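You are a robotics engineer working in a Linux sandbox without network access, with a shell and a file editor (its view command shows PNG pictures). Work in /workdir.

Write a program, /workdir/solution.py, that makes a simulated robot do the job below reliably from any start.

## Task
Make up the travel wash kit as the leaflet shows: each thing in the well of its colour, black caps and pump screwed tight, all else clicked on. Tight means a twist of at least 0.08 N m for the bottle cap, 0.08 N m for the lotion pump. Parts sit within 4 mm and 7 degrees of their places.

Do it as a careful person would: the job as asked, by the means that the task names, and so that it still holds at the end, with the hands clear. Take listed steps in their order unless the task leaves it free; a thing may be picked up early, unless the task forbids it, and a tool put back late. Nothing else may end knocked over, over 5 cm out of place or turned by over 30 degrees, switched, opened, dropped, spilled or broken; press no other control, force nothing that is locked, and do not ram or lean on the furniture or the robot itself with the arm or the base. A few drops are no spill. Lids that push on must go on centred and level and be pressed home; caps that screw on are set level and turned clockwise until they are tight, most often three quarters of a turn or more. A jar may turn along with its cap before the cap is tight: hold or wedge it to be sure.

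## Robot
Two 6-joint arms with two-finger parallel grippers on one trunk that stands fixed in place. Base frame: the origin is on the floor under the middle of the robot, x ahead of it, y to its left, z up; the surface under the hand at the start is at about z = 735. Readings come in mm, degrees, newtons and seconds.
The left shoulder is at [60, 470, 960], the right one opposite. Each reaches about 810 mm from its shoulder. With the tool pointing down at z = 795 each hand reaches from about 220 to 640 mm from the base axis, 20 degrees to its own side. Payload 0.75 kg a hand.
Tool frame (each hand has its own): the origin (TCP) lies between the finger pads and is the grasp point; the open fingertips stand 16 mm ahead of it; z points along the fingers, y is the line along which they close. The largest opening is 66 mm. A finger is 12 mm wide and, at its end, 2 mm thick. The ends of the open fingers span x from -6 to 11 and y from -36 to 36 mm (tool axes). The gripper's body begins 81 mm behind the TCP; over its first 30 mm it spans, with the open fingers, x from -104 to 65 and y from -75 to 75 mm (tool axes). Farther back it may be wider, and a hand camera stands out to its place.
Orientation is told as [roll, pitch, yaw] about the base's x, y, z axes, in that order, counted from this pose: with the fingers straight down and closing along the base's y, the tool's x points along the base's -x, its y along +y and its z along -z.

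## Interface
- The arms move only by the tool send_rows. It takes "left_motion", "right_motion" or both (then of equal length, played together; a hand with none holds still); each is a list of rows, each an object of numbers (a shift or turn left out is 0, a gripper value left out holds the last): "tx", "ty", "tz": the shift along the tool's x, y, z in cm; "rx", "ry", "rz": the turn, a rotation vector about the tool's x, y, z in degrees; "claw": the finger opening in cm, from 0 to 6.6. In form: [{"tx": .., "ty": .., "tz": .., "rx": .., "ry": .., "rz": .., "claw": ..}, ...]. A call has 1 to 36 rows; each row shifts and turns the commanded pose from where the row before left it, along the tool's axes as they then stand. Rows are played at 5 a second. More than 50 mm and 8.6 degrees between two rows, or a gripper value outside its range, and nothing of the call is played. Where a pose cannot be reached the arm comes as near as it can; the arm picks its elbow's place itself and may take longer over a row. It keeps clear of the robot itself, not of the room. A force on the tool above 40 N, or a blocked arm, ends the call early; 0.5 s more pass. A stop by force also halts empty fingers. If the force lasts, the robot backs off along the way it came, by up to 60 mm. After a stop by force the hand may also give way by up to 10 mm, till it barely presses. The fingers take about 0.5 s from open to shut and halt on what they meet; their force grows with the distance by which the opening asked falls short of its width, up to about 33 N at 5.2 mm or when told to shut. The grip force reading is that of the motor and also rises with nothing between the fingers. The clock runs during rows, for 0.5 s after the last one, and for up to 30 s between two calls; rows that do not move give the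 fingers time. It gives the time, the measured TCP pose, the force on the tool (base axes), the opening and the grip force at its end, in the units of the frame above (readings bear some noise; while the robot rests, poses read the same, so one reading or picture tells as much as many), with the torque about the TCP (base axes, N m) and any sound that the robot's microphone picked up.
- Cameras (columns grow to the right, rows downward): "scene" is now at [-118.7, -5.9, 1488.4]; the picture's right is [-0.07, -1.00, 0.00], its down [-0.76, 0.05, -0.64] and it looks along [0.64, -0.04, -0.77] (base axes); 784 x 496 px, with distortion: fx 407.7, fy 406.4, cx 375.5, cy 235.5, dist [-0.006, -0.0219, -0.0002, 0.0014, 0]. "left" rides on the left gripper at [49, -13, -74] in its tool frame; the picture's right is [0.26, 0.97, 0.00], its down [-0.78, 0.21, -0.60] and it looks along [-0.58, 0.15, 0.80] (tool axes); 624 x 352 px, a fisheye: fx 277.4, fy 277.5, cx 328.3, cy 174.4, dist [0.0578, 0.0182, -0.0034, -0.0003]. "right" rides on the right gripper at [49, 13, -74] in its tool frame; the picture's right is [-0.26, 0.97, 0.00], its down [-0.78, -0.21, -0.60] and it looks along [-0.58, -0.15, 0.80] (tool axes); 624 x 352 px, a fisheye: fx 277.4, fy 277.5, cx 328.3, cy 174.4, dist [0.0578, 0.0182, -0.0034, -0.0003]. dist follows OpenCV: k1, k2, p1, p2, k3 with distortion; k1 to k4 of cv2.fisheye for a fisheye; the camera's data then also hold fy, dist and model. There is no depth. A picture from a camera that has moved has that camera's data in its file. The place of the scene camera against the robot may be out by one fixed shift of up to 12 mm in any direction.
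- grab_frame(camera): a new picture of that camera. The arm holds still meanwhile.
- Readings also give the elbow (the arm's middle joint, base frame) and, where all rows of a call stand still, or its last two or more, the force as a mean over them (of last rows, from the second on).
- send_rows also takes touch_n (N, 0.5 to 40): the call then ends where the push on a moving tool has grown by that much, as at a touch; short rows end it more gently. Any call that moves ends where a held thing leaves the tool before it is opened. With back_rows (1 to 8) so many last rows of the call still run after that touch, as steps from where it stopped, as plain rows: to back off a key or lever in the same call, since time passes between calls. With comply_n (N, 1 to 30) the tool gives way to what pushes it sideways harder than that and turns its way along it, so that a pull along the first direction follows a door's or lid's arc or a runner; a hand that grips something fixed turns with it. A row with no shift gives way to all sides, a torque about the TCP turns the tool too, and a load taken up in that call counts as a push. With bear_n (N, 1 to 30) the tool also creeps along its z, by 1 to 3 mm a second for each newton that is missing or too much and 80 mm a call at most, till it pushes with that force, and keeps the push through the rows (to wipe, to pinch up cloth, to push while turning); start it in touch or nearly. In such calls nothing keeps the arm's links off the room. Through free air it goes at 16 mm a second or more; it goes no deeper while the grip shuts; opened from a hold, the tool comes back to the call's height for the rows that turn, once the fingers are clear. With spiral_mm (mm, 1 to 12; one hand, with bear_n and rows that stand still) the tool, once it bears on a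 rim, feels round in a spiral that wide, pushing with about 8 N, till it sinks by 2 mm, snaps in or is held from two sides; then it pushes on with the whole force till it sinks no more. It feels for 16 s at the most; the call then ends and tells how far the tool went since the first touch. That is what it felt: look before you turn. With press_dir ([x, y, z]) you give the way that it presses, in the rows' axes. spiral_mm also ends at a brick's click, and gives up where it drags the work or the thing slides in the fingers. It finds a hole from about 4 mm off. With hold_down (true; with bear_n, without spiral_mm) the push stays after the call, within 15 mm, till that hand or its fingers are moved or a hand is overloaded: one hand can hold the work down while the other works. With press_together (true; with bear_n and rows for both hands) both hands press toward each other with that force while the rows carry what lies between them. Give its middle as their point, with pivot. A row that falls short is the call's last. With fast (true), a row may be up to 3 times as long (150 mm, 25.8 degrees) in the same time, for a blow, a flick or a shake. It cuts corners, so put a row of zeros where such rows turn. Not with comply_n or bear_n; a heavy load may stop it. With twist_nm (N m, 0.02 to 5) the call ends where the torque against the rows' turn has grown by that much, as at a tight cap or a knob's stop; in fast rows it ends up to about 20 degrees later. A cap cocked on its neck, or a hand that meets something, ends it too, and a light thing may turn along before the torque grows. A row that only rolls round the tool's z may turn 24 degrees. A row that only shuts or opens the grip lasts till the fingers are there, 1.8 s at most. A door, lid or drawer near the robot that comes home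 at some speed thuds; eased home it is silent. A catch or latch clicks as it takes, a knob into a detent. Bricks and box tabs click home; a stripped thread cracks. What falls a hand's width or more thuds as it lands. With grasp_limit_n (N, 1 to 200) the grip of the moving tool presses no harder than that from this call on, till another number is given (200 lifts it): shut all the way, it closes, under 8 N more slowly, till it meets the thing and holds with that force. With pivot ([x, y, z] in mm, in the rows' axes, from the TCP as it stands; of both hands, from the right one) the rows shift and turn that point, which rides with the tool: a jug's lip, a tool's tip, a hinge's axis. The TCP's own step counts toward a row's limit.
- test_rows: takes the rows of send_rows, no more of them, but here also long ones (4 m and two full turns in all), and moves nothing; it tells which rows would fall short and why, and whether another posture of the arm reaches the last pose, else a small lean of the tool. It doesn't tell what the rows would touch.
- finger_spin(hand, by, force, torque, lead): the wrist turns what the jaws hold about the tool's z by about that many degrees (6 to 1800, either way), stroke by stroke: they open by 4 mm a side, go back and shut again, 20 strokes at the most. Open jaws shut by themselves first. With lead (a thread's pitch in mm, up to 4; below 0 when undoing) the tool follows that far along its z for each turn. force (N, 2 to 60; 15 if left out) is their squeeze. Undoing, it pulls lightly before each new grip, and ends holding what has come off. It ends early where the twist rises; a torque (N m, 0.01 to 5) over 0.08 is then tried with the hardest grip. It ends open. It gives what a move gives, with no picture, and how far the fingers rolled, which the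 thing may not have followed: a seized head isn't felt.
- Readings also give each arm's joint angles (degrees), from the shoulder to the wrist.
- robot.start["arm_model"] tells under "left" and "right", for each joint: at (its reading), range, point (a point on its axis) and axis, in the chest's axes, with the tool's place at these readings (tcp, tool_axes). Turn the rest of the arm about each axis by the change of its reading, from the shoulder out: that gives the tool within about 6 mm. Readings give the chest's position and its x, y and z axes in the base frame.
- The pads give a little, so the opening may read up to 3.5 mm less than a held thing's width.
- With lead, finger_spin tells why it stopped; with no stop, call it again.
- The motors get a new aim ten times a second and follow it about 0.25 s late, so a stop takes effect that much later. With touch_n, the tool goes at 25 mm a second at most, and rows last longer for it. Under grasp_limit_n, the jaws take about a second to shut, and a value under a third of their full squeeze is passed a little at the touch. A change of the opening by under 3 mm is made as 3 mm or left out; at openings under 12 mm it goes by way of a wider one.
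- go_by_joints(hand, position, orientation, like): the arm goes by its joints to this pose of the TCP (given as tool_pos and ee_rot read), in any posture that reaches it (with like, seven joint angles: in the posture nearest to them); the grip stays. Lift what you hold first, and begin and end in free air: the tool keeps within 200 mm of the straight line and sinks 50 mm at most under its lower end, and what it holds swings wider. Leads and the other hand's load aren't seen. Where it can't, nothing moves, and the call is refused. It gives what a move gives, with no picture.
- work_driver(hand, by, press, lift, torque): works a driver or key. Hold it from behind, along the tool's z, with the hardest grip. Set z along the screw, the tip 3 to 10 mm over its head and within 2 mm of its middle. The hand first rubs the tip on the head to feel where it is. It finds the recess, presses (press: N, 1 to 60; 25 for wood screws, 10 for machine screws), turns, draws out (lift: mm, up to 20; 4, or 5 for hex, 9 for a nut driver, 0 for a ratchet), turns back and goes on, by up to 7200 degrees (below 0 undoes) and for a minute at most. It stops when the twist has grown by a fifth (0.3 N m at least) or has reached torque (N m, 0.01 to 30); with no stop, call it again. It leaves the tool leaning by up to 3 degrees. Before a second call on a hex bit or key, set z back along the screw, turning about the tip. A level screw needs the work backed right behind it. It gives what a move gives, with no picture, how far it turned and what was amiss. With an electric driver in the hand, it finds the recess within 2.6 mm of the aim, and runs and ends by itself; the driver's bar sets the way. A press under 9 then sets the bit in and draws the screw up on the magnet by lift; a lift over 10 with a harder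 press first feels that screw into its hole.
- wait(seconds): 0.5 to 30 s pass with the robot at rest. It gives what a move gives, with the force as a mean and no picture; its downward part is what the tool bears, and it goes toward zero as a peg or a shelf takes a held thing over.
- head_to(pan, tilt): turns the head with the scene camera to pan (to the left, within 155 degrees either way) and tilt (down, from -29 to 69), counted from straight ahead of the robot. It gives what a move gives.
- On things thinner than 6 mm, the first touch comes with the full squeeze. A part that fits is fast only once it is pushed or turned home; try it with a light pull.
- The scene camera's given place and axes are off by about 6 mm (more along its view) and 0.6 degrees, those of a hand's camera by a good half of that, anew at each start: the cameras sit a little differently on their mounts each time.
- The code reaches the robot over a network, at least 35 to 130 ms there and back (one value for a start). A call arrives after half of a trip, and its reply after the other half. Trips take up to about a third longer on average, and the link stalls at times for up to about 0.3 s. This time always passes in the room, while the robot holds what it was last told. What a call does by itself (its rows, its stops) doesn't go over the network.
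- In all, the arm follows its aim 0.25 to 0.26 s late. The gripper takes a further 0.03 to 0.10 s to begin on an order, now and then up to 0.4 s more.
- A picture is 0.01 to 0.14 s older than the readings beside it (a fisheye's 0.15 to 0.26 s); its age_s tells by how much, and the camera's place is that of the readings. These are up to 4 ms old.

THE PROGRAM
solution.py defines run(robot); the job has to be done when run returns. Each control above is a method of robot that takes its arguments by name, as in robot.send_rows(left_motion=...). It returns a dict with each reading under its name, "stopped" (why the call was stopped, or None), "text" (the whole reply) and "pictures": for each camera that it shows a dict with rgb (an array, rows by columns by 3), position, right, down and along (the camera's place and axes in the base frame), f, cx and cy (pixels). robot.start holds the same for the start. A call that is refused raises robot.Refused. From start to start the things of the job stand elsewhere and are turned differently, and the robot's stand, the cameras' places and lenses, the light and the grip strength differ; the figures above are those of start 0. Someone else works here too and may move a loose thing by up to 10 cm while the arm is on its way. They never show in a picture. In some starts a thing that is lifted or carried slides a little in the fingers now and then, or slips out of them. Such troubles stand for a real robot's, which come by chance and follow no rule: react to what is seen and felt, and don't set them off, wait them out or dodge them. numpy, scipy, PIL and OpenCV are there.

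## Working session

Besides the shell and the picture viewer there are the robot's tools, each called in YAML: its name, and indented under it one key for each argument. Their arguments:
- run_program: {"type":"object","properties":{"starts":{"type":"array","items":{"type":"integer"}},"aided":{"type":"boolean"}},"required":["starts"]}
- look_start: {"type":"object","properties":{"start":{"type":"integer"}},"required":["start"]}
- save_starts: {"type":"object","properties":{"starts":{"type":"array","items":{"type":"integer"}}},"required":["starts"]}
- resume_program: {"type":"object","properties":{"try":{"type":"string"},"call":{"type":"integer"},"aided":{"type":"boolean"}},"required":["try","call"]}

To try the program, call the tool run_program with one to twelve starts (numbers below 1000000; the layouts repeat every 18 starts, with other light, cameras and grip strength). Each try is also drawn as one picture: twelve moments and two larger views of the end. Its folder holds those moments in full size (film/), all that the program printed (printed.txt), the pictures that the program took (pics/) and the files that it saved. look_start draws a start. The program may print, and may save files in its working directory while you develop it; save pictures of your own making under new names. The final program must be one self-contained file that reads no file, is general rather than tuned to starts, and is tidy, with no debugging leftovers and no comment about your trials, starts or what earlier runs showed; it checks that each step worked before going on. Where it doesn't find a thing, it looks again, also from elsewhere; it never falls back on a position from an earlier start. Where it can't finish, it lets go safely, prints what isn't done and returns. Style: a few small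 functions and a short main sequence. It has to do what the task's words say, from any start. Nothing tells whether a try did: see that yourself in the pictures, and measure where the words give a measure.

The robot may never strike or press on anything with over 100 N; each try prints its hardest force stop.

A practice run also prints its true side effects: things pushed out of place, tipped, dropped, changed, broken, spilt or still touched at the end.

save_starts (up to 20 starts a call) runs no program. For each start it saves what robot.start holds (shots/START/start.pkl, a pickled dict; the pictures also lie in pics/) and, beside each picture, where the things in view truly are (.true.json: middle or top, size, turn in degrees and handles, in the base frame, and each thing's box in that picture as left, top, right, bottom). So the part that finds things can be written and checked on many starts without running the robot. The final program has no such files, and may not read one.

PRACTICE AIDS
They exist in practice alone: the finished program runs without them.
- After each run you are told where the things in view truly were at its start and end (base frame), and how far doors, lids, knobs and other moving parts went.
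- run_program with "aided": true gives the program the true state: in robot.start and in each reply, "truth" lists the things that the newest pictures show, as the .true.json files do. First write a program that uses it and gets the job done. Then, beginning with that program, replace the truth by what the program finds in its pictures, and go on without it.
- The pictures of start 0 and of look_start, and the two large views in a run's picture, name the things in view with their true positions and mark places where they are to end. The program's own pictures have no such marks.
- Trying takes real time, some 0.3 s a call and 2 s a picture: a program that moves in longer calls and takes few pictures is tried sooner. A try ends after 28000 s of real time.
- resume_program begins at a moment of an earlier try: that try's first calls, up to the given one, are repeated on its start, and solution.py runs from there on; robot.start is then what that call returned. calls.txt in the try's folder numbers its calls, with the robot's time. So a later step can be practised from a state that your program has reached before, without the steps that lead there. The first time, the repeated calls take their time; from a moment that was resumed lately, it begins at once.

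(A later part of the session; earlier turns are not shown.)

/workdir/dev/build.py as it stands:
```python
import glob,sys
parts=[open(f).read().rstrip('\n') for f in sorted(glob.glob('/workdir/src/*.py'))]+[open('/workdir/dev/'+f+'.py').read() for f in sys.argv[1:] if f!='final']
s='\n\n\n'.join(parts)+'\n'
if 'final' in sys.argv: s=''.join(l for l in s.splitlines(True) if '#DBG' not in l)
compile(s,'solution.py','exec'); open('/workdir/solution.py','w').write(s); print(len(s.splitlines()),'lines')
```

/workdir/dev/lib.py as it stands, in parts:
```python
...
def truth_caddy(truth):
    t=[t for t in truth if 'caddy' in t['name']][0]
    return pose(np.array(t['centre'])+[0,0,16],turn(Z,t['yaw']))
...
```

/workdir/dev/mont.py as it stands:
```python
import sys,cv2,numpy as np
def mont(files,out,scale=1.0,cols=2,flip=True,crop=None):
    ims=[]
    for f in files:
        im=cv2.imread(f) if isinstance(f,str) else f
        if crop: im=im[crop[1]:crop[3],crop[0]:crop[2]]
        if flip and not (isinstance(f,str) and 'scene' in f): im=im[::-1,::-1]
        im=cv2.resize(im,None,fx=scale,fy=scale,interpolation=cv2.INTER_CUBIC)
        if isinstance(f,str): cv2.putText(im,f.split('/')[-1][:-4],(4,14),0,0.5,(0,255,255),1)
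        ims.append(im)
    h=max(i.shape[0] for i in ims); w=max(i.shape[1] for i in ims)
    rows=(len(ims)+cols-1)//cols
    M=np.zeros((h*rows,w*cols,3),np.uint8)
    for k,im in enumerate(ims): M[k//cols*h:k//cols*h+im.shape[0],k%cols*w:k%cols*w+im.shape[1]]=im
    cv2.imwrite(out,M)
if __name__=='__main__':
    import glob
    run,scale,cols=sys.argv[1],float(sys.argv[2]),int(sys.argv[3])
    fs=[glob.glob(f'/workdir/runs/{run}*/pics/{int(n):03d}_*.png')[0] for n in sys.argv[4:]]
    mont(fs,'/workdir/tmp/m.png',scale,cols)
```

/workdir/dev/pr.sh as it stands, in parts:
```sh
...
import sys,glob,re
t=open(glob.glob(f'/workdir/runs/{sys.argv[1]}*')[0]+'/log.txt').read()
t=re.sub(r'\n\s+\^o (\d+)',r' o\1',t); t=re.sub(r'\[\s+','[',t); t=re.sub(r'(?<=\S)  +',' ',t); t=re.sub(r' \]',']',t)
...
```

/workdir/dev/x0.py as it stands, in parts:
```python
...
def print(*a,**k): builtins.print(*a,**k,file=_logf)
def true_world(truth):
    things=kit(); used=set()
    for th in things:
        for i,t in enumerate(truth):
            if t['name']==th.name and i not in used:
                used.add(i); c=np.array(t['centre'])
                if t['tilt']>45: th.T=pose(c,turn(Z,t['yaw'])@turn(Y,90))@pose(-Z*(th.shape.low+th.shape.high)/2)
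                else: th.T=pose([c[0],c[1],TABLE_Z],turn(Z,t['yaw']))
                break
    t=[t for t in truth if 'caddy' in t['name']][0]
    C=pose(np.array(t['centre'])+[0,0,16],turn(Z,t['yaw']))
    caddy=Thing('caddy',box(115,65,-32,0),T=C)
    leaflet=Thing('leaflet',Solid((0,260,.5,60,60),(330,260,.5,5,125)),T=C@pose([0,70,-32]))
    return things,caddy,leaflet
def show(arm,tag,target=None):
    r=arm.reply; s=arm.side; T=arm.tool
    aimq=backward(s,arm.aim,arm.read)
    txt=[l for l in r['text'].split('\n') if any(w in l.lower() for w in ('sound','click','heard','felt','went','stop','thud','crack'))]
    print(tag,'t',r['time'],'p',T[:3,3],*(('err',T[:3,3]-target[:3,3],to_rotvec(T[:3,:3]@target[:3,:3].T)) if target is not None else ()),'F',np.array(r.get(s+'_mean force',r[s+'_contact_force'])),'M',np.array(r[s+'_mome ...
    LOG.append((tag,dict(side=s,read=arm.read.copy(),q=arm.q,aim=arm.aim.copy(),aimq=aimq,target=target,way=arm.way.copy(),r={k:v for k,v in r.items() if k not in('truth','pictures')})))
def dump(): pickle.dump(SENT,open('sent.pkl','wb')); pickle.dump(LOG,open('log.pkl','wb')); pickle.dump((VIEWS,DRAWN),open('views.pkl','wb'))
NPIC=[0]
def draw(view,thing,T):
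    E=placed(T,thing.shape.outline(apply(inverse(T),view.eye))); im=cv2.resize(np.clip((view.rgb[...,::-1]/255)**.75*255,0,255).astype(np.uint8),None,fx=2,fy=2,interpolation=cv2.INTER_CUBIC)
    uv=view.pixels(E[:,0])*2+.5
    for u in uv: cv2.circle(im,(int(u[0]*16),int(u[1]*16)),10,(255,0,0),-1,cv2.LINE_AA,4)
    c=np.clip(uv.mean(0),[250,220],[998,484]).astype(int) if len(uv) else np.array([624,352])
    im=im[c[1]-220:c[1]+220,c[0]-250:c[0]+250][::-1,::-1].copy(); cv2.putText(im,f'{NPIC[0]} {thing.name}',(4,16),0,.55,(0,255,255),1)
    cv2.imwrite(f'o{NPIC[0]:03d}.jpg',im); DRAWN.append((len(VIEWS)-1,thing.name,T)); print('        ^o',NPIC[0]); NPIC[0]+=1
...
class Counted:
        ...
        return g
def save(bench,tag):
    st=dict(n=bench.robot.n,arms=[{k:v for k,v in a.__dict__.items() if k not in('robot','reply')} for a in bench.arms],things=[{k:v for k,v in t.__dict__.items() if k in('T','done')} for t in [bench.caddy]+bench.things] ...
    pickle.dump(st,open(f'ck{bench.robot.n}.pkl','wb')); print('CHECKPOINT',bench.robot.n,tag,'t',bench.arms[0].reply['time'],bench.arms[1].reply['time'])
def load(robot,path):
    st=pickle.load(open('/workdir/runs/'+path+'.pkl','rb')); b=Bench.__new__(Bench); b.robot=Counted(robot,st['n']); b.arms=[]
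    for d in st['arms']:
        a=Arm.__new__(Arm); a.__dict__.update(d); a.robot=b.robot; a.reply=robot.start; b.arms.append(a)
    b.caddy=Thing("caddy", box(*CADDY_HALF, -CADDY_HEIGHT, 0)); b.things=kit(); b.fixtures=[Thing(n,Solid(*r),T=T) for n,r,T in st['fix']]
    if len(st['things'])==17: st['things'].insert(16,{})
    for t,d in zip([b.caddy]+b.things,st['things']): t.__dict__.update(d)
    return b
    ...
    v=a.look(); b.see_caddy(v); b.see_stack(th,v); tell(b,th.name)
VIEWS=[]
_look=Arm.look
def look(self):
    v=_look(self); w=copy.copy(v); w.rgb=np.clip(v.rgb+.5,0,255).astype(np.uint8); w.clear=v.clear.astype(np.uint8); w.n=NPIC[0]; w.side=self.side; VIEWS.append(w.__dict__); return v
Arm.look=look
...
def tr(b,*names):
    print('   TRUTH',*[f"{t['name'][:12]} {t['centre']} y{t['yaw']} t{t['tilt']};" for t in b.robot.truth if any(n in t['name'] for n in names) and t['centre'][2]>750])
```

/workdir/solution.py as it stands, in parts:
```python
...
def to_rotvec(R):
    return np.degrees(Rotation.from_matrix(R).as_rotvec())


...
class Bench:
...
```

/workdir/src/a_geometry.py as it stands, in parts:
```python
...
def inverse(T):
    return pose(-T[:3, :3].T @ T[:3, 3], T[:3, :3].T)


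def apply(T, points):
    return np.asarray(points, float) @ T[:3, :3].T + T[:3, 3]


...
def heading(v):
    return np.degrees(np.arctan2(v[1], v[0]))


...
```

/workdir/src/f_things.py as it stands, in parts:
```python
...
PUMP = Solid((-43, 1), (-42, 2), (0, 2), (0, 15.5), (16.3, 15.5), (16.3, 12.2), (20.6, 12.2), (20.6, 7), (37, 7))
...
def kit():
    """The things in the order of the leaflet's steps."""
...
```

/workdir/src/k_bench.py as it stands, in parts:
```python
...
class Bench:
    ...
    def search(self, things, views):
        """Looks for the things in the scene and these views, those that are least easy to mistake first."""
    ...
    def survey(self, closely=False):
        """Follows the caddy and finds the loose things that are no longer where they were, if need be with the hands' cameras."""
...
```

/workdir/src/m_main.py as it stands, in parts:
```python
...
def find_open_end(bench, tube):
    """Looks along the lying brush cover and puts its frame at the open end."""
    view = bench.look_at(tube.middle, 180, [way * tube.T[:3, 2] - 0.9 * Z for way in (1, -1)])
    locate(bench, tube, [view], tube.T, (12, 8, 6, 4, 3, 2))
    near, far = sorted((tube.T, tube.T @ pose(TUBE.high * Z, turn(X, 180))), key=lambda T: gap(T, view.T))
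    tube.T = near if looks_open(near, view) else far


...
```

```bash
cd /workdir && python3 - <<'E'
s=open('/workdir/dev/x0.py').read()
a=s.index('def true_world'); b=s.index('def show(')
s=s[:a]+s[b:]
a=s.index('def save('); b=s.index('VIEWS=[]')
s=s[:a]+'''def report(view,thing,prior,fitted):
    T,share,count=fitted
    print("      see",thing.name,(T-prior)[:3,3],to_rotvec(T[:3,:3]@prior[:3,:3].T),round(share,2),count); draw(view,thing,T)
'''+s[b:]
s=s.replace("if any(n in t['name'] for n in names) and t['centre'][2]>750])","if any(n in t['name'] for n in names) and t['centre'][2]>750]) if getattr(b.robot,'truth',None) else 0")
s=s.replace("w.n=NPIC[0];","w.n=NPIC[0]; w.__dict__.pop('likeness',0);")
s+='''
_run=run; _assemble=assemble; _set_up=Bench.set_up; STATE=[]; BENCH=[]
def state(b,tag):
    STATE.append(dict(tag=tag,nviews=len(VIEWS),things=[(t.name,t.T,t.placed) for t in [b.caddy,b.stand]+b.fixtures+b.strangers+b.things],errors=[a.errors for a in b.arms],grey=[a.grey for a in b.arms],
        scene={k:(v.astype(np.uint8) if k in('rgb','clear') else v) for k,v in b.scene.__dict__.items() if k!='likeness'},truth=b.robot.truth))
def now(b): return max(a.reply['time'] for a in b.arms)
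def assemble(b,th):
    print('=====',th.name,'t',now(b),'call',b.robot.n,'real',round(time.time()-T0)); state(b,th.name); ok=_assemble(b,th); return ok
def set_up(b):
    BENCH.append(b); _set_up(b); state(b,'set up')
Bench.set_up=set_up
T0=time.time()
def guarded(f,robot):
    import traceback
    try: f(Counted(robot))
    except Exception: print(traceback.format_exc()); builtins.print('EXCEPTION')
    finally:
        if BENCH: print('END t',now(BENCH[0]),'real',round(time.time()-T0))
        dump(); pickle.dump(dict(states=STATE,start=robot.start),open('state.pkl','wb'))
def run(robot): guarded(_run,robot)
'''
open('/workdir/dev/x0.py','w').write(s)
open('/workdir/dev/x9.py','w').write('''def only_set_up(robot):
    b=Bench(robot); b.set_up(); tube=b.things[-1]
    find_open_end(b,tube); b.survey(); state(b,'end')
def run(robot): guarded(only_set_up,robot)
''')
E
python3 dev/build.py x0 x9
python3 - <<'E'
import ast,builtins,sys
src=open('/workdir/solution.py').read(); t=ast.parse(src)
names={n.id for n in ast.walk(t) if isinstance(n,ast.Name) and isinstance(n.ctx,ast.Load)}
defs={n.id for n in ast.walk(t) if isinstance(n,ast.Name) and not isinstance(n.ctx,ast.Load)}|{n.name for n in ast.walk(t) if isinstance(n,(ast.FunctionDef,ast.ClassDef,ast.ExceptHandler))}|{a.arg for a in ast.walk(t) if isinstance(a,ast.arg)}|{(a.asname or a.name) for a in ast.walk(t) if isinstance(a,ast.alias)}
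print(names-defs-set(dir(builtins)))
E
```

```text
1763 lines
set()
```

run_program:
  starts: [27,28,29,30,31,32,33,34,35]
  aided: true

```text
start 27: the program ran to its end; ended at 162 s after 91 calls; force stops 0; side effects: none; picture: runs/022_start27/film.png
truly, at the start (base frame, mm): wash kit caddy middle [456.0, -82.0, 751.0], turned -90.0 degrees; shampoo bottle middle [648.0, 226.0, 774.0], turned 18.0 degrees; conditioner bottle middle [396.0, 226.0, 774.0], turned 79.0 degrees; lotion bottle middle [328.0, -46.0, 774.0], turned -20.0 degrees; day cream pot middle [410.0, -260.0, 750.0], turned 173.0 degrees; night cream pot middle [379.0, 127.0, 750.0], turned 60.0 degrees; toothbrush handle middle [488.0, 77.0, 770.0], turned 40.0 degrees; lip balm middle [361.0, -187.0, 766.0], turned -149.0 degrees; bottle nozzle middle [294.0, -100.0, 743.0], turned 39.0 degrees; bottle cap middle [306.0, 279.0, 747.0], turned -153.0 degrees; bottle nozzle middle [359.0, 62.0, 743.0], turned -154.0 degrees; bottle cap middle [577.0, 235.0, 747.0], turned -150.0 degrees; pot lid middle [436.0, 320.0, 740.0], turned -109.0 degrees; pot lid middle [513.0, 230.0, 740.0], turned 156.0 degrees; lotion pump middle [299.0, -194.0, 750.0], turned 100.0 degrees; pump cover middle [365.0, -350.0, 747.0], turned -11.0 degrees
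truly, at the end (base frame, mm): wash kit caddy middle [456.0, -82.0, 751.0], turned -90.0 degrees; shampoo bottle middle [648.0, 226.0, 774.0], turned 18.0 degrees; conditioner bottle middle [396.0, 226.0, 774.0], turned 79.0 degrees; lotion bottle middle [328.0, -46.0, 774.0], turned -20.0 degrees; day cream pot middle [410.0, -260.0, 750.0], turned 173.0 degrees; night cream pot middle [379.0, 127.0, 750.0], turned 60.0 degrees; toothbrush handle middle [488.0, 77.0, 770.0], turned 40.0 degrees; lip balm middle [361.0, -187.0, 766.0], turned -149.0 degrees; bottle nozzle middle [294.0, -100.0, 743.0], turned 39.0 degrees; bottle cap middle [306.0, 279.0, 747.0], turned -153.0 degrees; bottle nozzle middle [359.0, 62.0, 743.0], turned -154.0 degrees; bottle cap middle [577.0, 235.0, 747.0], turned -150.0 degrees; pot lid middle [436.0, 320.0, 740.0], turned -109.0 degrees; pot lid middle [513.0, 230.0, 740.0], turned 156.0 degrees; lotion pump middle [299.0, -194.0, 750.0], turned 100.0 degrees; pump cover middle [365.0, -350.0, 747.0], turned -11.0 degrees

start 28: the program ran to its end; ended at 156 s after 90 calls; force stops 0; side effects: none; picture: runs/022_start28/film.png
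truly, at the start (base frame, mm): wash kit caddy middle [502.0, 13.0, 751.0], turned -91.0 degrees; shampoo bottle middle [598.0, 406.0, 774.0], turned 93.0 degrees; conditioner bottle middle [306.0, 386.0, 774.0], turned 107.0 degrees; lotion bottle middle [537.0, 286.0, 774.0], turned 55.0 degrees; day cream pot middle [408.0, -230.0, 750.0], turned -27.0 degrees; night cream pot middle [637.0, 331.0, 750.0], turned -99.0 degrees; toothbrush handle middle [372.0, -80.0, 770.0], turned -131.0 degrees; lip balm middle [531.0, 232.0, 766.0], turned 45.0 degrees; bottle nozzle middle [378.0, 157.0, 743.0], turned 67.0 degrees; bottle cap middle [344.0, 50.0, 747.0], turned -9.0 degrees; bottle nozzle middle [353.0, 219.0, 743.0], turned 142.0 degrees; bottle cap middle [348.0, 309.0, 747.0], turned -62.0 degrees; pot lid middle [463.0, 216.0, 740.0], turned 159.0 degrees; pot lid middle [290.0, 231.0, 740.0], turned 3.0 degrees; lotion pump middle [437.0, -154.0, 750.0], turned 120.0 degrees; pump cover middle [315.0, -111.0, 747.0], turned 109.0 degrees
truly, at the end (base frame, mm): wash kit caddy middle [502.0, 13.0, 751.0], turned -91.0 degrees; shampoo bottle middle [598.0, 406.0, 774.0], turned 93.0 degrees; conditioner bottle middle [306.0, 386.0, 774.0], turned 107.0 degrees; lotion bottle middle [537.0, 286.0, 774.0], turned 55.0 degrees; day cream pot middle [408.0, -230.0, 750.0], turned -27.0 degrees; night cream pot middle [637.0, 331.0, 750.0], turned -99.0 degrees; toothbrush handle middle [372.0, -80.0, 770.0], turned -131.0 degrees; lip balm middle [531.0, 232.0, 766.0], turned 45.0 degrees; bottle nozzle middle [378.0, 157.0, 743.0], turned 67.0 degrees; bottle cap middle [344.0, 50.0, 747.0], turned -9.0 degrees; bottle nozzle middle [353.0, 219.0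, 743.0], turned 142.0 degrees; bottle cap middle [348.0, 309.0, 747.0], turned -62.0 degrees; pot lid middle [463.0, 216.0, 740.0], turned 159.0 degrees; pot lid middle [290.0, 231.0, 740.0], turned 3.0 degrees; lotion pump middle [437.0, -154.0, 750.0], turned 120.0 degrees; pump cover middle [315.0, -111.0, 747.0], turned 109.0 degrees
EXCEPTION

start 29: the program ran to its end; ended at 152 s after 91 calls; force stops 0; side effects: none; picture: runs/022_start29/film.png
truly, at the start (base frame, mm): wash kit caddy middle [506.0, -61.0, 751.0], turned -91.0 degrees; shampoo bottle middle [502.0, 158.0, 774.0], turned 79.0 degrees; conditioner bottle middle [606.0, 226.0, 774.0], turned 155.0 degrees; lotion bottle middle [524.0, 234.0, 774.0], turned -148.0 degrees; day cream pot middle [429.0, 104.0, 750.0], turned 26.0 degrees; night cream pot middle [356.0, -108.0, 750.0], turned 151.0 degrees; toothbrush handle middle [404.0, -329.0, 770.0], turned 144.0 degrees; lip balm middle [346.0, 129.0, 766.0], turned 12.0 degrees; bottle nozzle middle [327.0, -50.0, 743.0], turned 146.0 degrees; bottle cap middle [305.0, 24.0, 747.0], turned -67.0 degrees; bottle nozzle middle [407.0, 17.0, 743.0], turned -56.0 degrees; bottle cap middle [375.0, 306.0, 747.0], turned -141.0 degrees; pot lid middle [509.0, 337.0, 740.0], turned -122.0 degrees; pot lid middle [340.0, 222.0, 740.0], turned -95.0 degrees; lotion pump middle [292.0, -140.0, 750.0], turned 92.0 degrees; pump cover middle [305.0, -218.0, 747.0], turned -15.0 degrees
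truly, at the end (base frame, mm): wash kit caddy middle [506.0, -61.0, 751.0], turned -91.0 degrees; shampoo bottle middle [502.0, 158.0, 774.0], turned 79.0 degrees; conditioner bottle middle [606.0, 226.0, 774.0], turned 155.0 degrees; lotion bottle middle [524.0, 234.0, 774.0], turned -148.0 degrees; day cream pot middle [429.0, 104.0, 750.0], turned 26.0 degrees; night cream pot middle [356.0, -108.0, 750.0], turned 151.0 degrees; toothbrush handle middle [404.0, -329.0, 770.0], turned 144.0 degrees; lip balm middle [346.0, 129.0, 766.0], turned 12.0 degrees; bottle nozzle middle [327.0, -50.0, 743.0], turned 146.0 degrees; bottle cap middle [305.0, 24.0, 747.0], turned -67.0 degrees; bottle nozzle middle [407.0, 17.0, 743.0], turned -56.0 degrees; bottle cap middle [375.0, 306.0, 747.0], turned -141.0 degrees; pot lid middle [509.0, 337.0, 740.0], turned -122.0 degrees; pot lid middle [340.0, 222.0, 740.0], turned -95.0 degrees; lotion pump middle [292.0, -140.0, 750.0], turned 92.0 degrees; pump cover middle [305.0, -218.0, 747.0], turned -15.0 degrees

start 30: the program ran to its end; ended at 161 s after 91 calls; force stops 0; side effects: none; picture: runs/022_start30/film.png
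truly, at the start (base frame, mm): wash kit caddy middle [502.0, -24.0, 751.0], turned -89.0 degrees; shampoo bottle middle [674.0, 275.0, 774.0], turned 138.0 degrees; conditioner bottle middle [304.0, 285.0, 774.0], turned -66.0 degrees; lotion bottle middle [389.0, 306.0, 774.0], turned 97.0 degrees; day cream pot middle [371.0, 21.0, 750.0], turned 45.0 degrees; night cream pot middle [304.0, 84.0, 750.0], turned 8.0 degrees; toothbrush handle middle [394.0, 166.0, 770.0], turned 64.0 degrees; lip balm middle [293.0, -174.0, 766.0], turned 88.0 degrees; bottle nozzle middle [568.0, 208.0, 743.0], turned 0.0 degrees; bottle cap middle [474.0, 309.0, 747.0], turned -165.0 degrees; bottle nozzle middle [392.0, 362.0, 743.0], turned 178.0 degrees; bottle cap middle [390.0, 87.0, 747.0], turned -4.0 degrees; pot lid middle [600.0, 396.0, 740.0], turned 56.0 degrees; pot lid middle [529.0, 371.0, 740.0], turned 100.0 degrees; lotion pump middle [390.0, -209.0, 750.0], turned 161.0 degrees; pump cover middle [470.0, -197.0, 747.0], turned -59.0 degrees
truly, at the end (base frame, mm): wash kit caddy middle [502.0, -24.0, 751.0], turned -89.0 degrees; shampoo bottle middle [674.0, 275.0, 774.0], turned 138.0 degrees; conditioner bottle middle [304.0, 285.0, 774.0], turned -66.0 degrees; lotion bottle middle [389.0, 306.0, 774.0], turned 97.0 degrees; day cream pot middle [371.0, 21.0, 750.0], turned 45.0 degrees; night cream pot middle [304.0, 84.0, 750.0], turned 8.0 degrees; toothbrush handle middle [394.0, 166.0, 770.0], turned 64.0 degrees; lip balm middle [293.0, -174.0, 766.0], turned 88.0 degrees; bottle nozzle middle [568.0, 208.0, 743.0], turned 0.0 degrees; bottle cap middle [474.0, 309.0, 747.0], turned -165.0 degrees; bottle nozzle middle [392.0, 362.0, 743.0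], turned 178.0 degrees; bottle cap middle [390.0, 87.0, 747.0], turned -4.0 degrees; pot lid middle [600.0, 396.0, 740.0], turned 56.0 degrees; pot lid middle [529.0, 371.0, 740.0], turned 100.0 degrees; lotion pump middle [390.0, -209.0, 750.0], turned 161.0 degrees; pump cover middle [470.0, -197.0, 747.0], turned -59.0 degrees

start 31: the program ran to its end; ended at 154 s after 91 calls; force stops 0; side effects: none; picture: runs/022_start31/film.png
truly, at the start (base frame, mm): wash kit caddy middle [505.0, -123.0, 751.0], turned -87.0 degrees; shampoo bottle middle [376.0, 238.0, 774.0], turned -120.0 degrees; conditioner bottle middle [360.0, 121.0, 774.0], turned -131.0 degrees; lotion bottle middle [517.0, 223.0, 774.0], turned 43.0 degrees; day cream pot middle [491.0, 147.0, 750.0], turned 7.0 degrees; night cream pot middle [310.0, 58.0, 750.0], turned -83.0 degrees; toothbrush handle middle [304.0, -189.0, 770.0], turned 149.0 degrees; lip balm middle [362.0, -190.0, 766.0], turned -90.0 degrees; bottle nozzle middle [373.0, -233.0, 743.0], turned -49.0 degrees; bottle cap middle [343.0, 178.0, 747.0], turned 166.0 degrees; bottle nozzle middle [514.0, 52.0, 743.0], turned -89.0 degrees; bottle cap middle [454.0, 287.0, 747.0], turned 177.0 degrees; pot lid middle [644.0, 300.0, 740.0], turned 96.0 degrees; pot lid middle [347.0, -79.0, 740.0], turned 124.0 degrees; lotion pump middle [358.0, -347.0, 750.0], turned -66.0 degrees; pump cover middle [375.0, -5.0, 747.0], turned -39.0 degrees
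truly, at the end (base frame, mm): wash kit caddy middle [505.0, -123.0, 751.0], turned -87.0 degrees; shampoo bottle middle [376.0, 238.0, 774.0], turned -120.0 degrees; conditioner bottle middle [360.0, 121.0, 774.0], turned -131.0 degrees; lotion bottle middle [517.0, 223.0, 774.0], turned 43.0 degrees; day cream pot middle [491.0, 147.0, 750.0], turned 7.0 degrees; night cream pot middle [310.0, 58.0, 750.0], turned -83.0 degrees; toothbrush handle middle [304.0, -189.0, 770.0], turned 149.0 degrees; lip balm middle [362.0, -190.0, 766.0], turned -90.0 degrees; bottle nozzle middle [373.0, -233.0, 743.0], turned -49.0 degrees; bottle cap middle [343.0, 178.0, 747.0], turned 166.0 degrees; bottle nozzle middle [514.0, 52.0, 743.0], turned -89.0 degrees; bottle cap middle [454.0, 287.0, 747.0], turned 177.0 degrees; pot lid middle [644.0, 300.0, 740.0], turned 96.0 degrees; pot lid middle [347.0, -79.0, 740.0], turned 124.0 degrees; lotion pump middle [358.0, -347.0, 750.0], turned -66.0 degrees; pump cover middle [375.0, -5.0, 747.0], turned -39.0 degrees

start 32: the program ran to its end; ended at 163 s after 91 calls; force stops 0; side effects: none; picture: runs/022_start32/film.png
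truly, at the start (base frame, mm): wash kit caddy middle [445.0, -53.0, 751.0], turned -89.0 degrees; shampoo bottle middle [428.0, 191.0, 774.0], turned 148.0 degrees; conditioner bottle middle [498.0, 295.0, 774.0], turned -115.0 degrees; lotion bottle middle [650.0, 274.0, 774.0], turned -96.0 degrees; day cream pot middle [368.0, -237.0, 750.0], turned 119.0 degrees; night cream pot middle [582.0, 279.0, 750.0], turned -25.0 degrees; toothbrush handle middle [331.0, 83.0, 770.0], turned 114.0 degrees; lip balm middle [300.0, -187.0, 766.0], turned 95.0 degrees; bottle nozzle middle [271.0, 326.0, 743.0], turned -127.0 degrees; bottle cap middle [263.0, 167.0, 747.0], turned -36.0 degrees; bottle nozzle middle [321.0, -18.0, 743.0], turned -150.0 degrees; bottle cap middle [296.0, -95.0, 747.0], turned 148.0 degrees; pot lid middle [434.0, 120.0, 740.0], turned -92.0 degrees; pot lid middle [362.0, 290.0, 740.0], turned -156.0 degrees; lotion pump middle [545.0, -344.0, 750.0], turned -94.0 degrees; pump cover middle [306.0, -283.0, 747.0], turned 96.0 degrees
truly, at the end (base frame, mm): wash kit caddy middle [445.0, -53.0, 751.0], turned -89.0 degrees; shampoo bottle middle [428.0, 191.0, 774.0], turned 148.0 degrees; conditioner bottle middle [498.0, 295.0, 774.0], turned -115.0 degrees; lotion bottle middle [650.0, 274.0, 774.0], turned -96.0 degrees; day cream pot middle [368.0, -237.0, 750.0], turned 119.0 degrees; night cream pot middle [582.0, 279.0, 750.0], turned -25.0 degrees; toothbrush handle middle [331.0, 83.0, 770.0], turned 114.0 degrees; lip balm middle [300.0, -187.0, 766.0], turned 95.0 degrees; bottle nozzle middle [271.0, 326.0, 743.0], turned -127.0 degrees; bottle cap middle [263.0, 167.0, 747.0], turned -36.0 degrees; bottle nozzle middle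 [321.0, -18.0, 743.0], turned -150.0 degrees; bottle cap middle [296.0, -95.0, 747.0], turned 148.0 degrees; pot lid middle [434.0, 120.0, 740.0], turned -92.0 degrees; pot lid middle [362.0, 290.0, 740.0], turned -156.0 degrees; lotion pump middle [545.0, -344.0, 750.0], turned -94.0 degrees; pump cover middle [306.0, -283.0, 747.0], turned 96.0 degrees

start 33: the program ran to its end; ended at 167 s after 93 calls; force stops 0; side effects: none; picture: runs/022_start33/film.png
truly, at the start (base frame, mm): wash kit caddy middle [560.0, -86.0, 751.0], turned -90.0 degrees; shampoo bottle middle [485.0, 109.0, 774.0], turned -68.0 degrees; conditioner bottle middle [399.0, 91.0, 774.0], turned 32.0 degrees; lotion bottle middle [536.0, 203.0, 774.0], turned -173.0 degrees; day cream pot middle [366.0, 237.0, 750.0], turned -144.0 degrees; night cream pot middle [614.0, 223.0, 750.0], turned -149.0 degrees; toothbrush handle middle [404.0, -159.0, 770.0], turned 1.0 degrees; lip balm middle [686.0, -317.0, 766.0], turned 94.0 degrees; bottle nozzle middle [473.0, 295.0, 743.0], turned 151.0 degrees; bottle cap middle [422.0, -106.0, 747.0], turned 135.0 degrees; bottle nozzle middle [457.0, 161.0, 743.0], turned 22.0 degrees; bottle cap middle [428.0, 15.0, 747.0], turned 123.0 degrees; pot lid middle [557.0, 97.0, 740.0], turned -138.0 degrees; pot lid middle [456.0, 227.0, 740.0], turned -133.0 degrees; lotion pump middle [423.0, -277.0, 750.0], turned 122.0 degrees; pump cover middle [502.0, -274.0, 747.0], turned -167.0 degrees
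truly, at the end (base frame, mm): wash kit caddy middle [560.0, -86.0, 751.0], turned -90.0 degrees; shampoo bottle middle [485.0, 109.0, 774.0], turned -68.0 degrees; conditioner bottle middle [399.0, 91.0, 774.0], turned 32.0 degrees; lotion bottle middle [536.0, 203.0, 774.0], turned -173.0 degrees; day cream pot middle [366.0, 237.0, 750.0], turned -144.0 degrees; night cream pot middle [614.0, 223.0, 750.0], turned -149.0 degrees; toothbrush handle middle [404.0, -159.0, 770.0], turned 1.0 degrees; lip balm middle [686.0, -317.0, 766.0], turned 94.0 degrees; bottle nozzle middle [473.0, 295.0, 743.0], turned 151.0 degrees; bottle cap middle [422.0, -106.0, 747.0], turned 135.0 degrees; bottle nozzle middle [457.0, 161.0, 743.0], turned 22.0 degrees; bottle cap middle [428.0, 15.0, 747.0], turned 123.0 degrees; pot lid middle [557.0, 97.0, 740.0], turned -138.0 degrees; pot lid middle [456.0, 227.0, 740.0], turned -133.0 degrees; lotion pump middle [423.0, -277.0, 750.0], turned 122.0 degrees; pump cover middle [502.0, -274.0, 747.0], turned -167.0 degrees

start 34: the program ran to its end; ended at 155 s after 91 calls; force stops 0; side effects: none; picture: runs/022_start34/film.png
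truly, at the start (base frame, mm): wash kit caddy middle [495.0, -5.0, 751.0], turned -90.0 degrees; shampoo bottle middle [306.0, 139.0, 774.0], turned 82.0 degrees; conditioner bottle middle [454.0, 307.0, 774.0], turned 58.0 degrees; lotion bottle middle [351.0, 358.0, 774.0], turned -138.0 degrees; day cream pot middle [334.0, -238.0, 750.0], turned -77.0 degrees; night cream pot middle [370.0, 265.0, 750.0], turned 138.0 degrees; toothbrush handle middle [452.0, -277.0, 770.0], turned 166.0 degrees; lip balm middle [354.0, 101.0, 766.0], turned 51.0 degrees; bottle nozzle middle [641.0, 218.0, 743.0], turned -163.0 degrees; bottle cap middle [296.0, 36.0, 747.0], turned -63.0 degrees; bottle nozzle middle [570.0, 367.0, 743.0], turned -88.0 degrees; bottle cap middle [539.0, 216.0, 747.0], turned 119.0 degrees; pot lid middle [463.0, 215.0, 740.0], turned 82.0 degrees; pot lid middle [382.0, 17.0, 740.0], turned -5.0 degrees; lotion pump middle [462.0, -180.0, 750.0], turned 160.0 degrees; pump cover middle [403.0, -247.0, 747.0], turned 22.0 degrees
truly, at the end (base frame, mm): wash kit caddy middle [495.0, -5.0, 751.0], turned -90.0 degrees; shampoo bottle middle [306.0, 139.0, 774.0], turned 82.0 degrees; conditioner bottle middle [454.0, 307.0, 774.0], turned 58.0 degrees; lotion bottle middle [351.0, 358.0, 774.0], turned -138.0 degrees; day cream pot middle [334.0, -238.0, 750.0], turned -77.0 degrees; night cream pot middle [370.0, 265.0, 750.0], turned 138.0 degrees; toothbrush handle middle [452.0, -277.0, 770.0], turned 166.0 degrees; lip balm middle [354.0, 101.0, 766.0], turned 51.0 degrees; bottle nozzle middle [641.0, 218.0, 743.0], turned -163.0 degrees; bottle cap middle [296.0, 36.0, 747.0], turned -63.0 degrees; bottle nozzle middle [570.0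, 367.0, 743.0], turned -88.0 degrees; bottle cap middle [539.0, 216.0, 747.0], turned 119.0 degrees; pot lid middle [463.0, 215.0, 740.0], turned 82.0 degrees; pot lid middle [382.0, 17.0, 740.0], turned -5.0 degrees; lotion pump middle [462.0, -180.0, 750.0], turned 160.0 degrees; pump cover middle [403.0, -247.0, 747.0], turned 22.0 degrees

start 35: the program ran to its end; ended at 157 s after 91 calls; force stops 0; side effects: none; picture: runs/022_start35/film.png
truly, at the start (base frame, mm): wash kit caddy middle [495.0, -17.0, 751.0], turned -93.0 degrees; shampoo bottle middle [324.0, 194.0, 774.0], turned -139.0 degrees; conditioner bottle middle [489.0, 216.0, 774.0], turned -96.0 degrees; lotion bottle middle [607.0, 406.0, 774.0], turned 111.0 degrees; day cream pot middle [350.0, -85.0, 750.0], turned -180.0 degrees; night cream pot middle [370.0, 133.0, 750.0], turned 91.0 degrees; toothbrush handle middle [325.0, -134.0, 770.0], turned -70.0 degrees; lip balm middle [471.0, 144.0, 766.0], turned 92.0 degrees; bottle nozzle middle [316.0, 22.0, 743.0], turned -77.0 degrees; bottle cap middle [443.0, 294.0, 747.0], turned -130.0 degrees; bottle nozzle middle [368.0, 249.0, 743.0], turned 68.0 degrees; bottle cap middle [589.0, 291.0, 747.0], turned 135.0 degrees; pot lid middle [425.0, 362.0, 740.0], turned -60.0 degrees; pot lid middle [578.0, 224.0, 740.0], turned -121.0 degrees; lotion pump middle [379.0, 11.0, 750.0], turned 69.0 degrees; pump cover middle [304.0, -22.0, 747.0], turned -2.0 degrees
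truly, at the end (base frame, mm): wash kit caddy middle [495.0, -17.0, 751.0], turned -93.0 degrees; shampoo bottle middle [324.0, 194.0, 774.0], turned -139.0 degrees; conditioner bottle middle [489.0, 216.0, 774.0], turned -96.0 degrees; lotion bottle middle [607.0, 406.0, 774.0], turned 111.0 degrees; day cream pot middle [350.0, -85.0, 750.0], turned -180.0 degrees; night cream pot middle [370.0, 133.0, 750.0], turned 91.0 degrees; toothbrush handle middle [325.0, -134.0, 770.0], turned -70.0 degrees; lip balm middle [471.0, 144.0, 766.0], turned 92.0 degrees; bottle nozzle middle [316.0, 22.0, 743.0], turned -77.0 degrees; bottle cap middle [443.0, 294.0, 747.0], turned -130.0 degrees; bottle nozzle middle [368.0, 249.0, 743.0], turned 68.0 degrees; bottle cap middle [589.0, 291.0, 747.0], turned 135.0 degrees; pot lid middle [425.0, 362.0, 740.0], turned -60.0 degrees; pot lid middle [578.0, 224.0, 740.0], turned -121.0 degrees; lotion pump middle [379.0, 11.0, 750.0], turned 69.0 degrees; pump cover middle [304.0, -22.0, 747.0], turned -2.0 degrees
```

```bash
cd /workdir && cat > dev/s1.py <<'E'
# set-up quality of runs: python3 dev/s1.py RUN
import sys,pickle,re; sys.path.insert(0,'/workdir/dev')
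from lib import *
for run in sorted(glob.glob(f'/workdir/runs/{sys.argv[1]}*')):
    P=pickle.load(open(run+'/state.pkl','rb')); log=open(run+'/log.txt').read()
    if not P['states']: print(run,log[-600:]); continue
    st=P['states'][0]; truth=P['start'].get('truth',[]); out=[]
    S=st['things'][0][1]@inverse(truth_caddy(truth)) if truth else None
    for n,T,_ in st['things']:
        tr=[t for t in truth if t['name']==n]
        if T is None: out.append(n+' NONE')
        elif tr:
            th=[k for k in kit() if k.name==n][0]; m=apply(T,th.shape.middle)
            t=min(tr,key=lambda t:np.linalg.norm(apply(S,t['centre'])-m)); e=np.linalg.norm((apply(S,t['centre'])-m)[:2])
            y=(heading(T[:3,0])-t['yaw']+90)%180-90 if th.square else (heading(T[:3,2])-t['yaw']+180)%360-180 if th.shape is PUMP else 0
            if e>8 or abs(y)>8: out.append(f'{n} {e:.0f}mm {y:.0f}deg')
    low=[l.strip()[7:] for l in log.split('\n') if 'search' in l and 'neigh' not in l and (m:=re.search(r'(\d\.\d\d)@',l)) and float(m[1])<.98]
    print(run[-7:],'off',S[:2,3].round(0) if 0 else (st['things'][0][1]-truth_caddy(truth))[:2,3].round(1),re.findall(r'misfit (\S{4})\S* (\S{4})',log),out,low,re.findall(r'open\?.*',log),re.findall(r'END.*',log))
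    if 'Traceback' in log: print(log[log.index('Traceback'):][-500:])
E
python3 dev/s1.py 022
```

```text
start27 off [ 2.3 -1.6] [('0.38', '1.35')] [] ['conditioner bottle 0.95@400,223 0.89@400,223', 'toothbrush head 0.81@509,-333 0.56@235,354'] ['open? 62.188507 [71. 75. 80. 83. 84. 82. 79.]'] ['END t 161.9 real 168']
start28 off [ 2.1 -6.5] [('0.50', '1.97')] ['toothbrush handle NONE'] ['toothbrush handle 0.42@501,-223 0.37@544,-192 NONE'] [] ['END t 156.4 real 167']
y: f(Counted(robot))
         ~^^^^^^^^^^^^^^^^
  File "solution.py", line 1761, in only_set_up
    find_open_end(b,tube); b.survey(); state(b,'end')
    ~~~~~~~~~~~~~^^^^^^^^
  File "solution.py", line 1579, in find_open_end
    locate(bench, tube, [view], tube.T, (12, 8, 6, 4, 3, 2))
    ~~~~~~^^^^^^^^^^^^^^^^^^^^^^^^^^^^^^^^^^^^^^^^^^^^^^^^^^
  File "solution.py", line 1370, in locate
    raise Trouble("it is not where it was")
<run_path>.Trouble: it is not where it was

END t 156.4 real 167

start29 off [8.8 3.1] [('0.52', '1.43')] [] [] ['open? 40.27001 [75. 84. 90. 92. 91. 88. 87.]'] ['END t 151.5 real 166']
start30 off [2.8 0.2] [('0.43', '1.77')] [] [] ['open? 103.47709 [102. 101.  99.  98.  96.  94.  92.]'] ['END t 160.7 real 160']
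start31 off [-5.6 -2.8] [('0.41', '1.44')] [] ['conditioner bottle 0.95@355,118 0.82@356,118'] ['open? 29.982168 [55. 63. 68. 70. 68. 64. 62.]'] ['END t 153.7 real 167']
start32 off [2.4 2.3] [('0.55', '1.50')] ['lotion pump NONE'] ['lotion pump 0.85@310,370 0.82@329,385 NONE'] ['open? 37.659092 [54. 59. 62. 63. 63. 62. 61.]'] ['END t 162.6 real 171']
start33 off [ 3.7 -4.3] [('0.35', '1.21')] [] [] ['open? 126.18674 [121. 121. 120. 119. 119. 117. 113.]'] ['END t 166.5 real 169']
start34 off [ 2.1 -3.9] [('0.61', '2.29')] [] [] ['open? 36.10084 [ 76.  89. 100. 104.  98.  91.  85.]'] ['END t 155.4 real 166']
start35 off [0.9 6.1] [('0.64', '2.78')] ['shampoo bottle 10mm -15deg'] [] ['open? 44.454506 [72. 78. 82. 84. 83. 81. 79.]'] ['END t 156.8 real 168']
```

```bash
cd /workdir && wc -l src/* && ls dev
```

```text
  149 src/a_geometry.py
  209 src/b_view.py
   70 src/c_caddy.py
   35 src/d_hand.py
   67 src/e_solid.py
   79 src/f_things.py
  144 src/f_tsearch.py
  154 src/g_arm.py
   84 src/h_room.py
   62 src/i_calib.py
  131 src/j_plan.py
  151 src/k_bench.py
  218 src/l_skills.py
  102 src/m_main.py
 1655 total
a1.py
a2.py
a3.py
a4.py
a5.py
a6.py
a7.py
a8.py
a9.py
b1.py
b2.py
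b3.py
b4.py
base0.py
build.py
c1.py
c2.py
c3.py
c4.py
c5.py
c6.py
cam0.py
d1.py
d2.py
d3.py
d4.py
d5.py
e1.py
e2.py
e3.py
f1.py
fit0.py
g1.py
kin0.py
lib.py
mont.py
om.py
pr.sh
prep.py
s1.py
x0.py
x1.py
x2.py
x3.py
x4.py
x5.py
x6.py
x7.py
x8.py
x9.py
```

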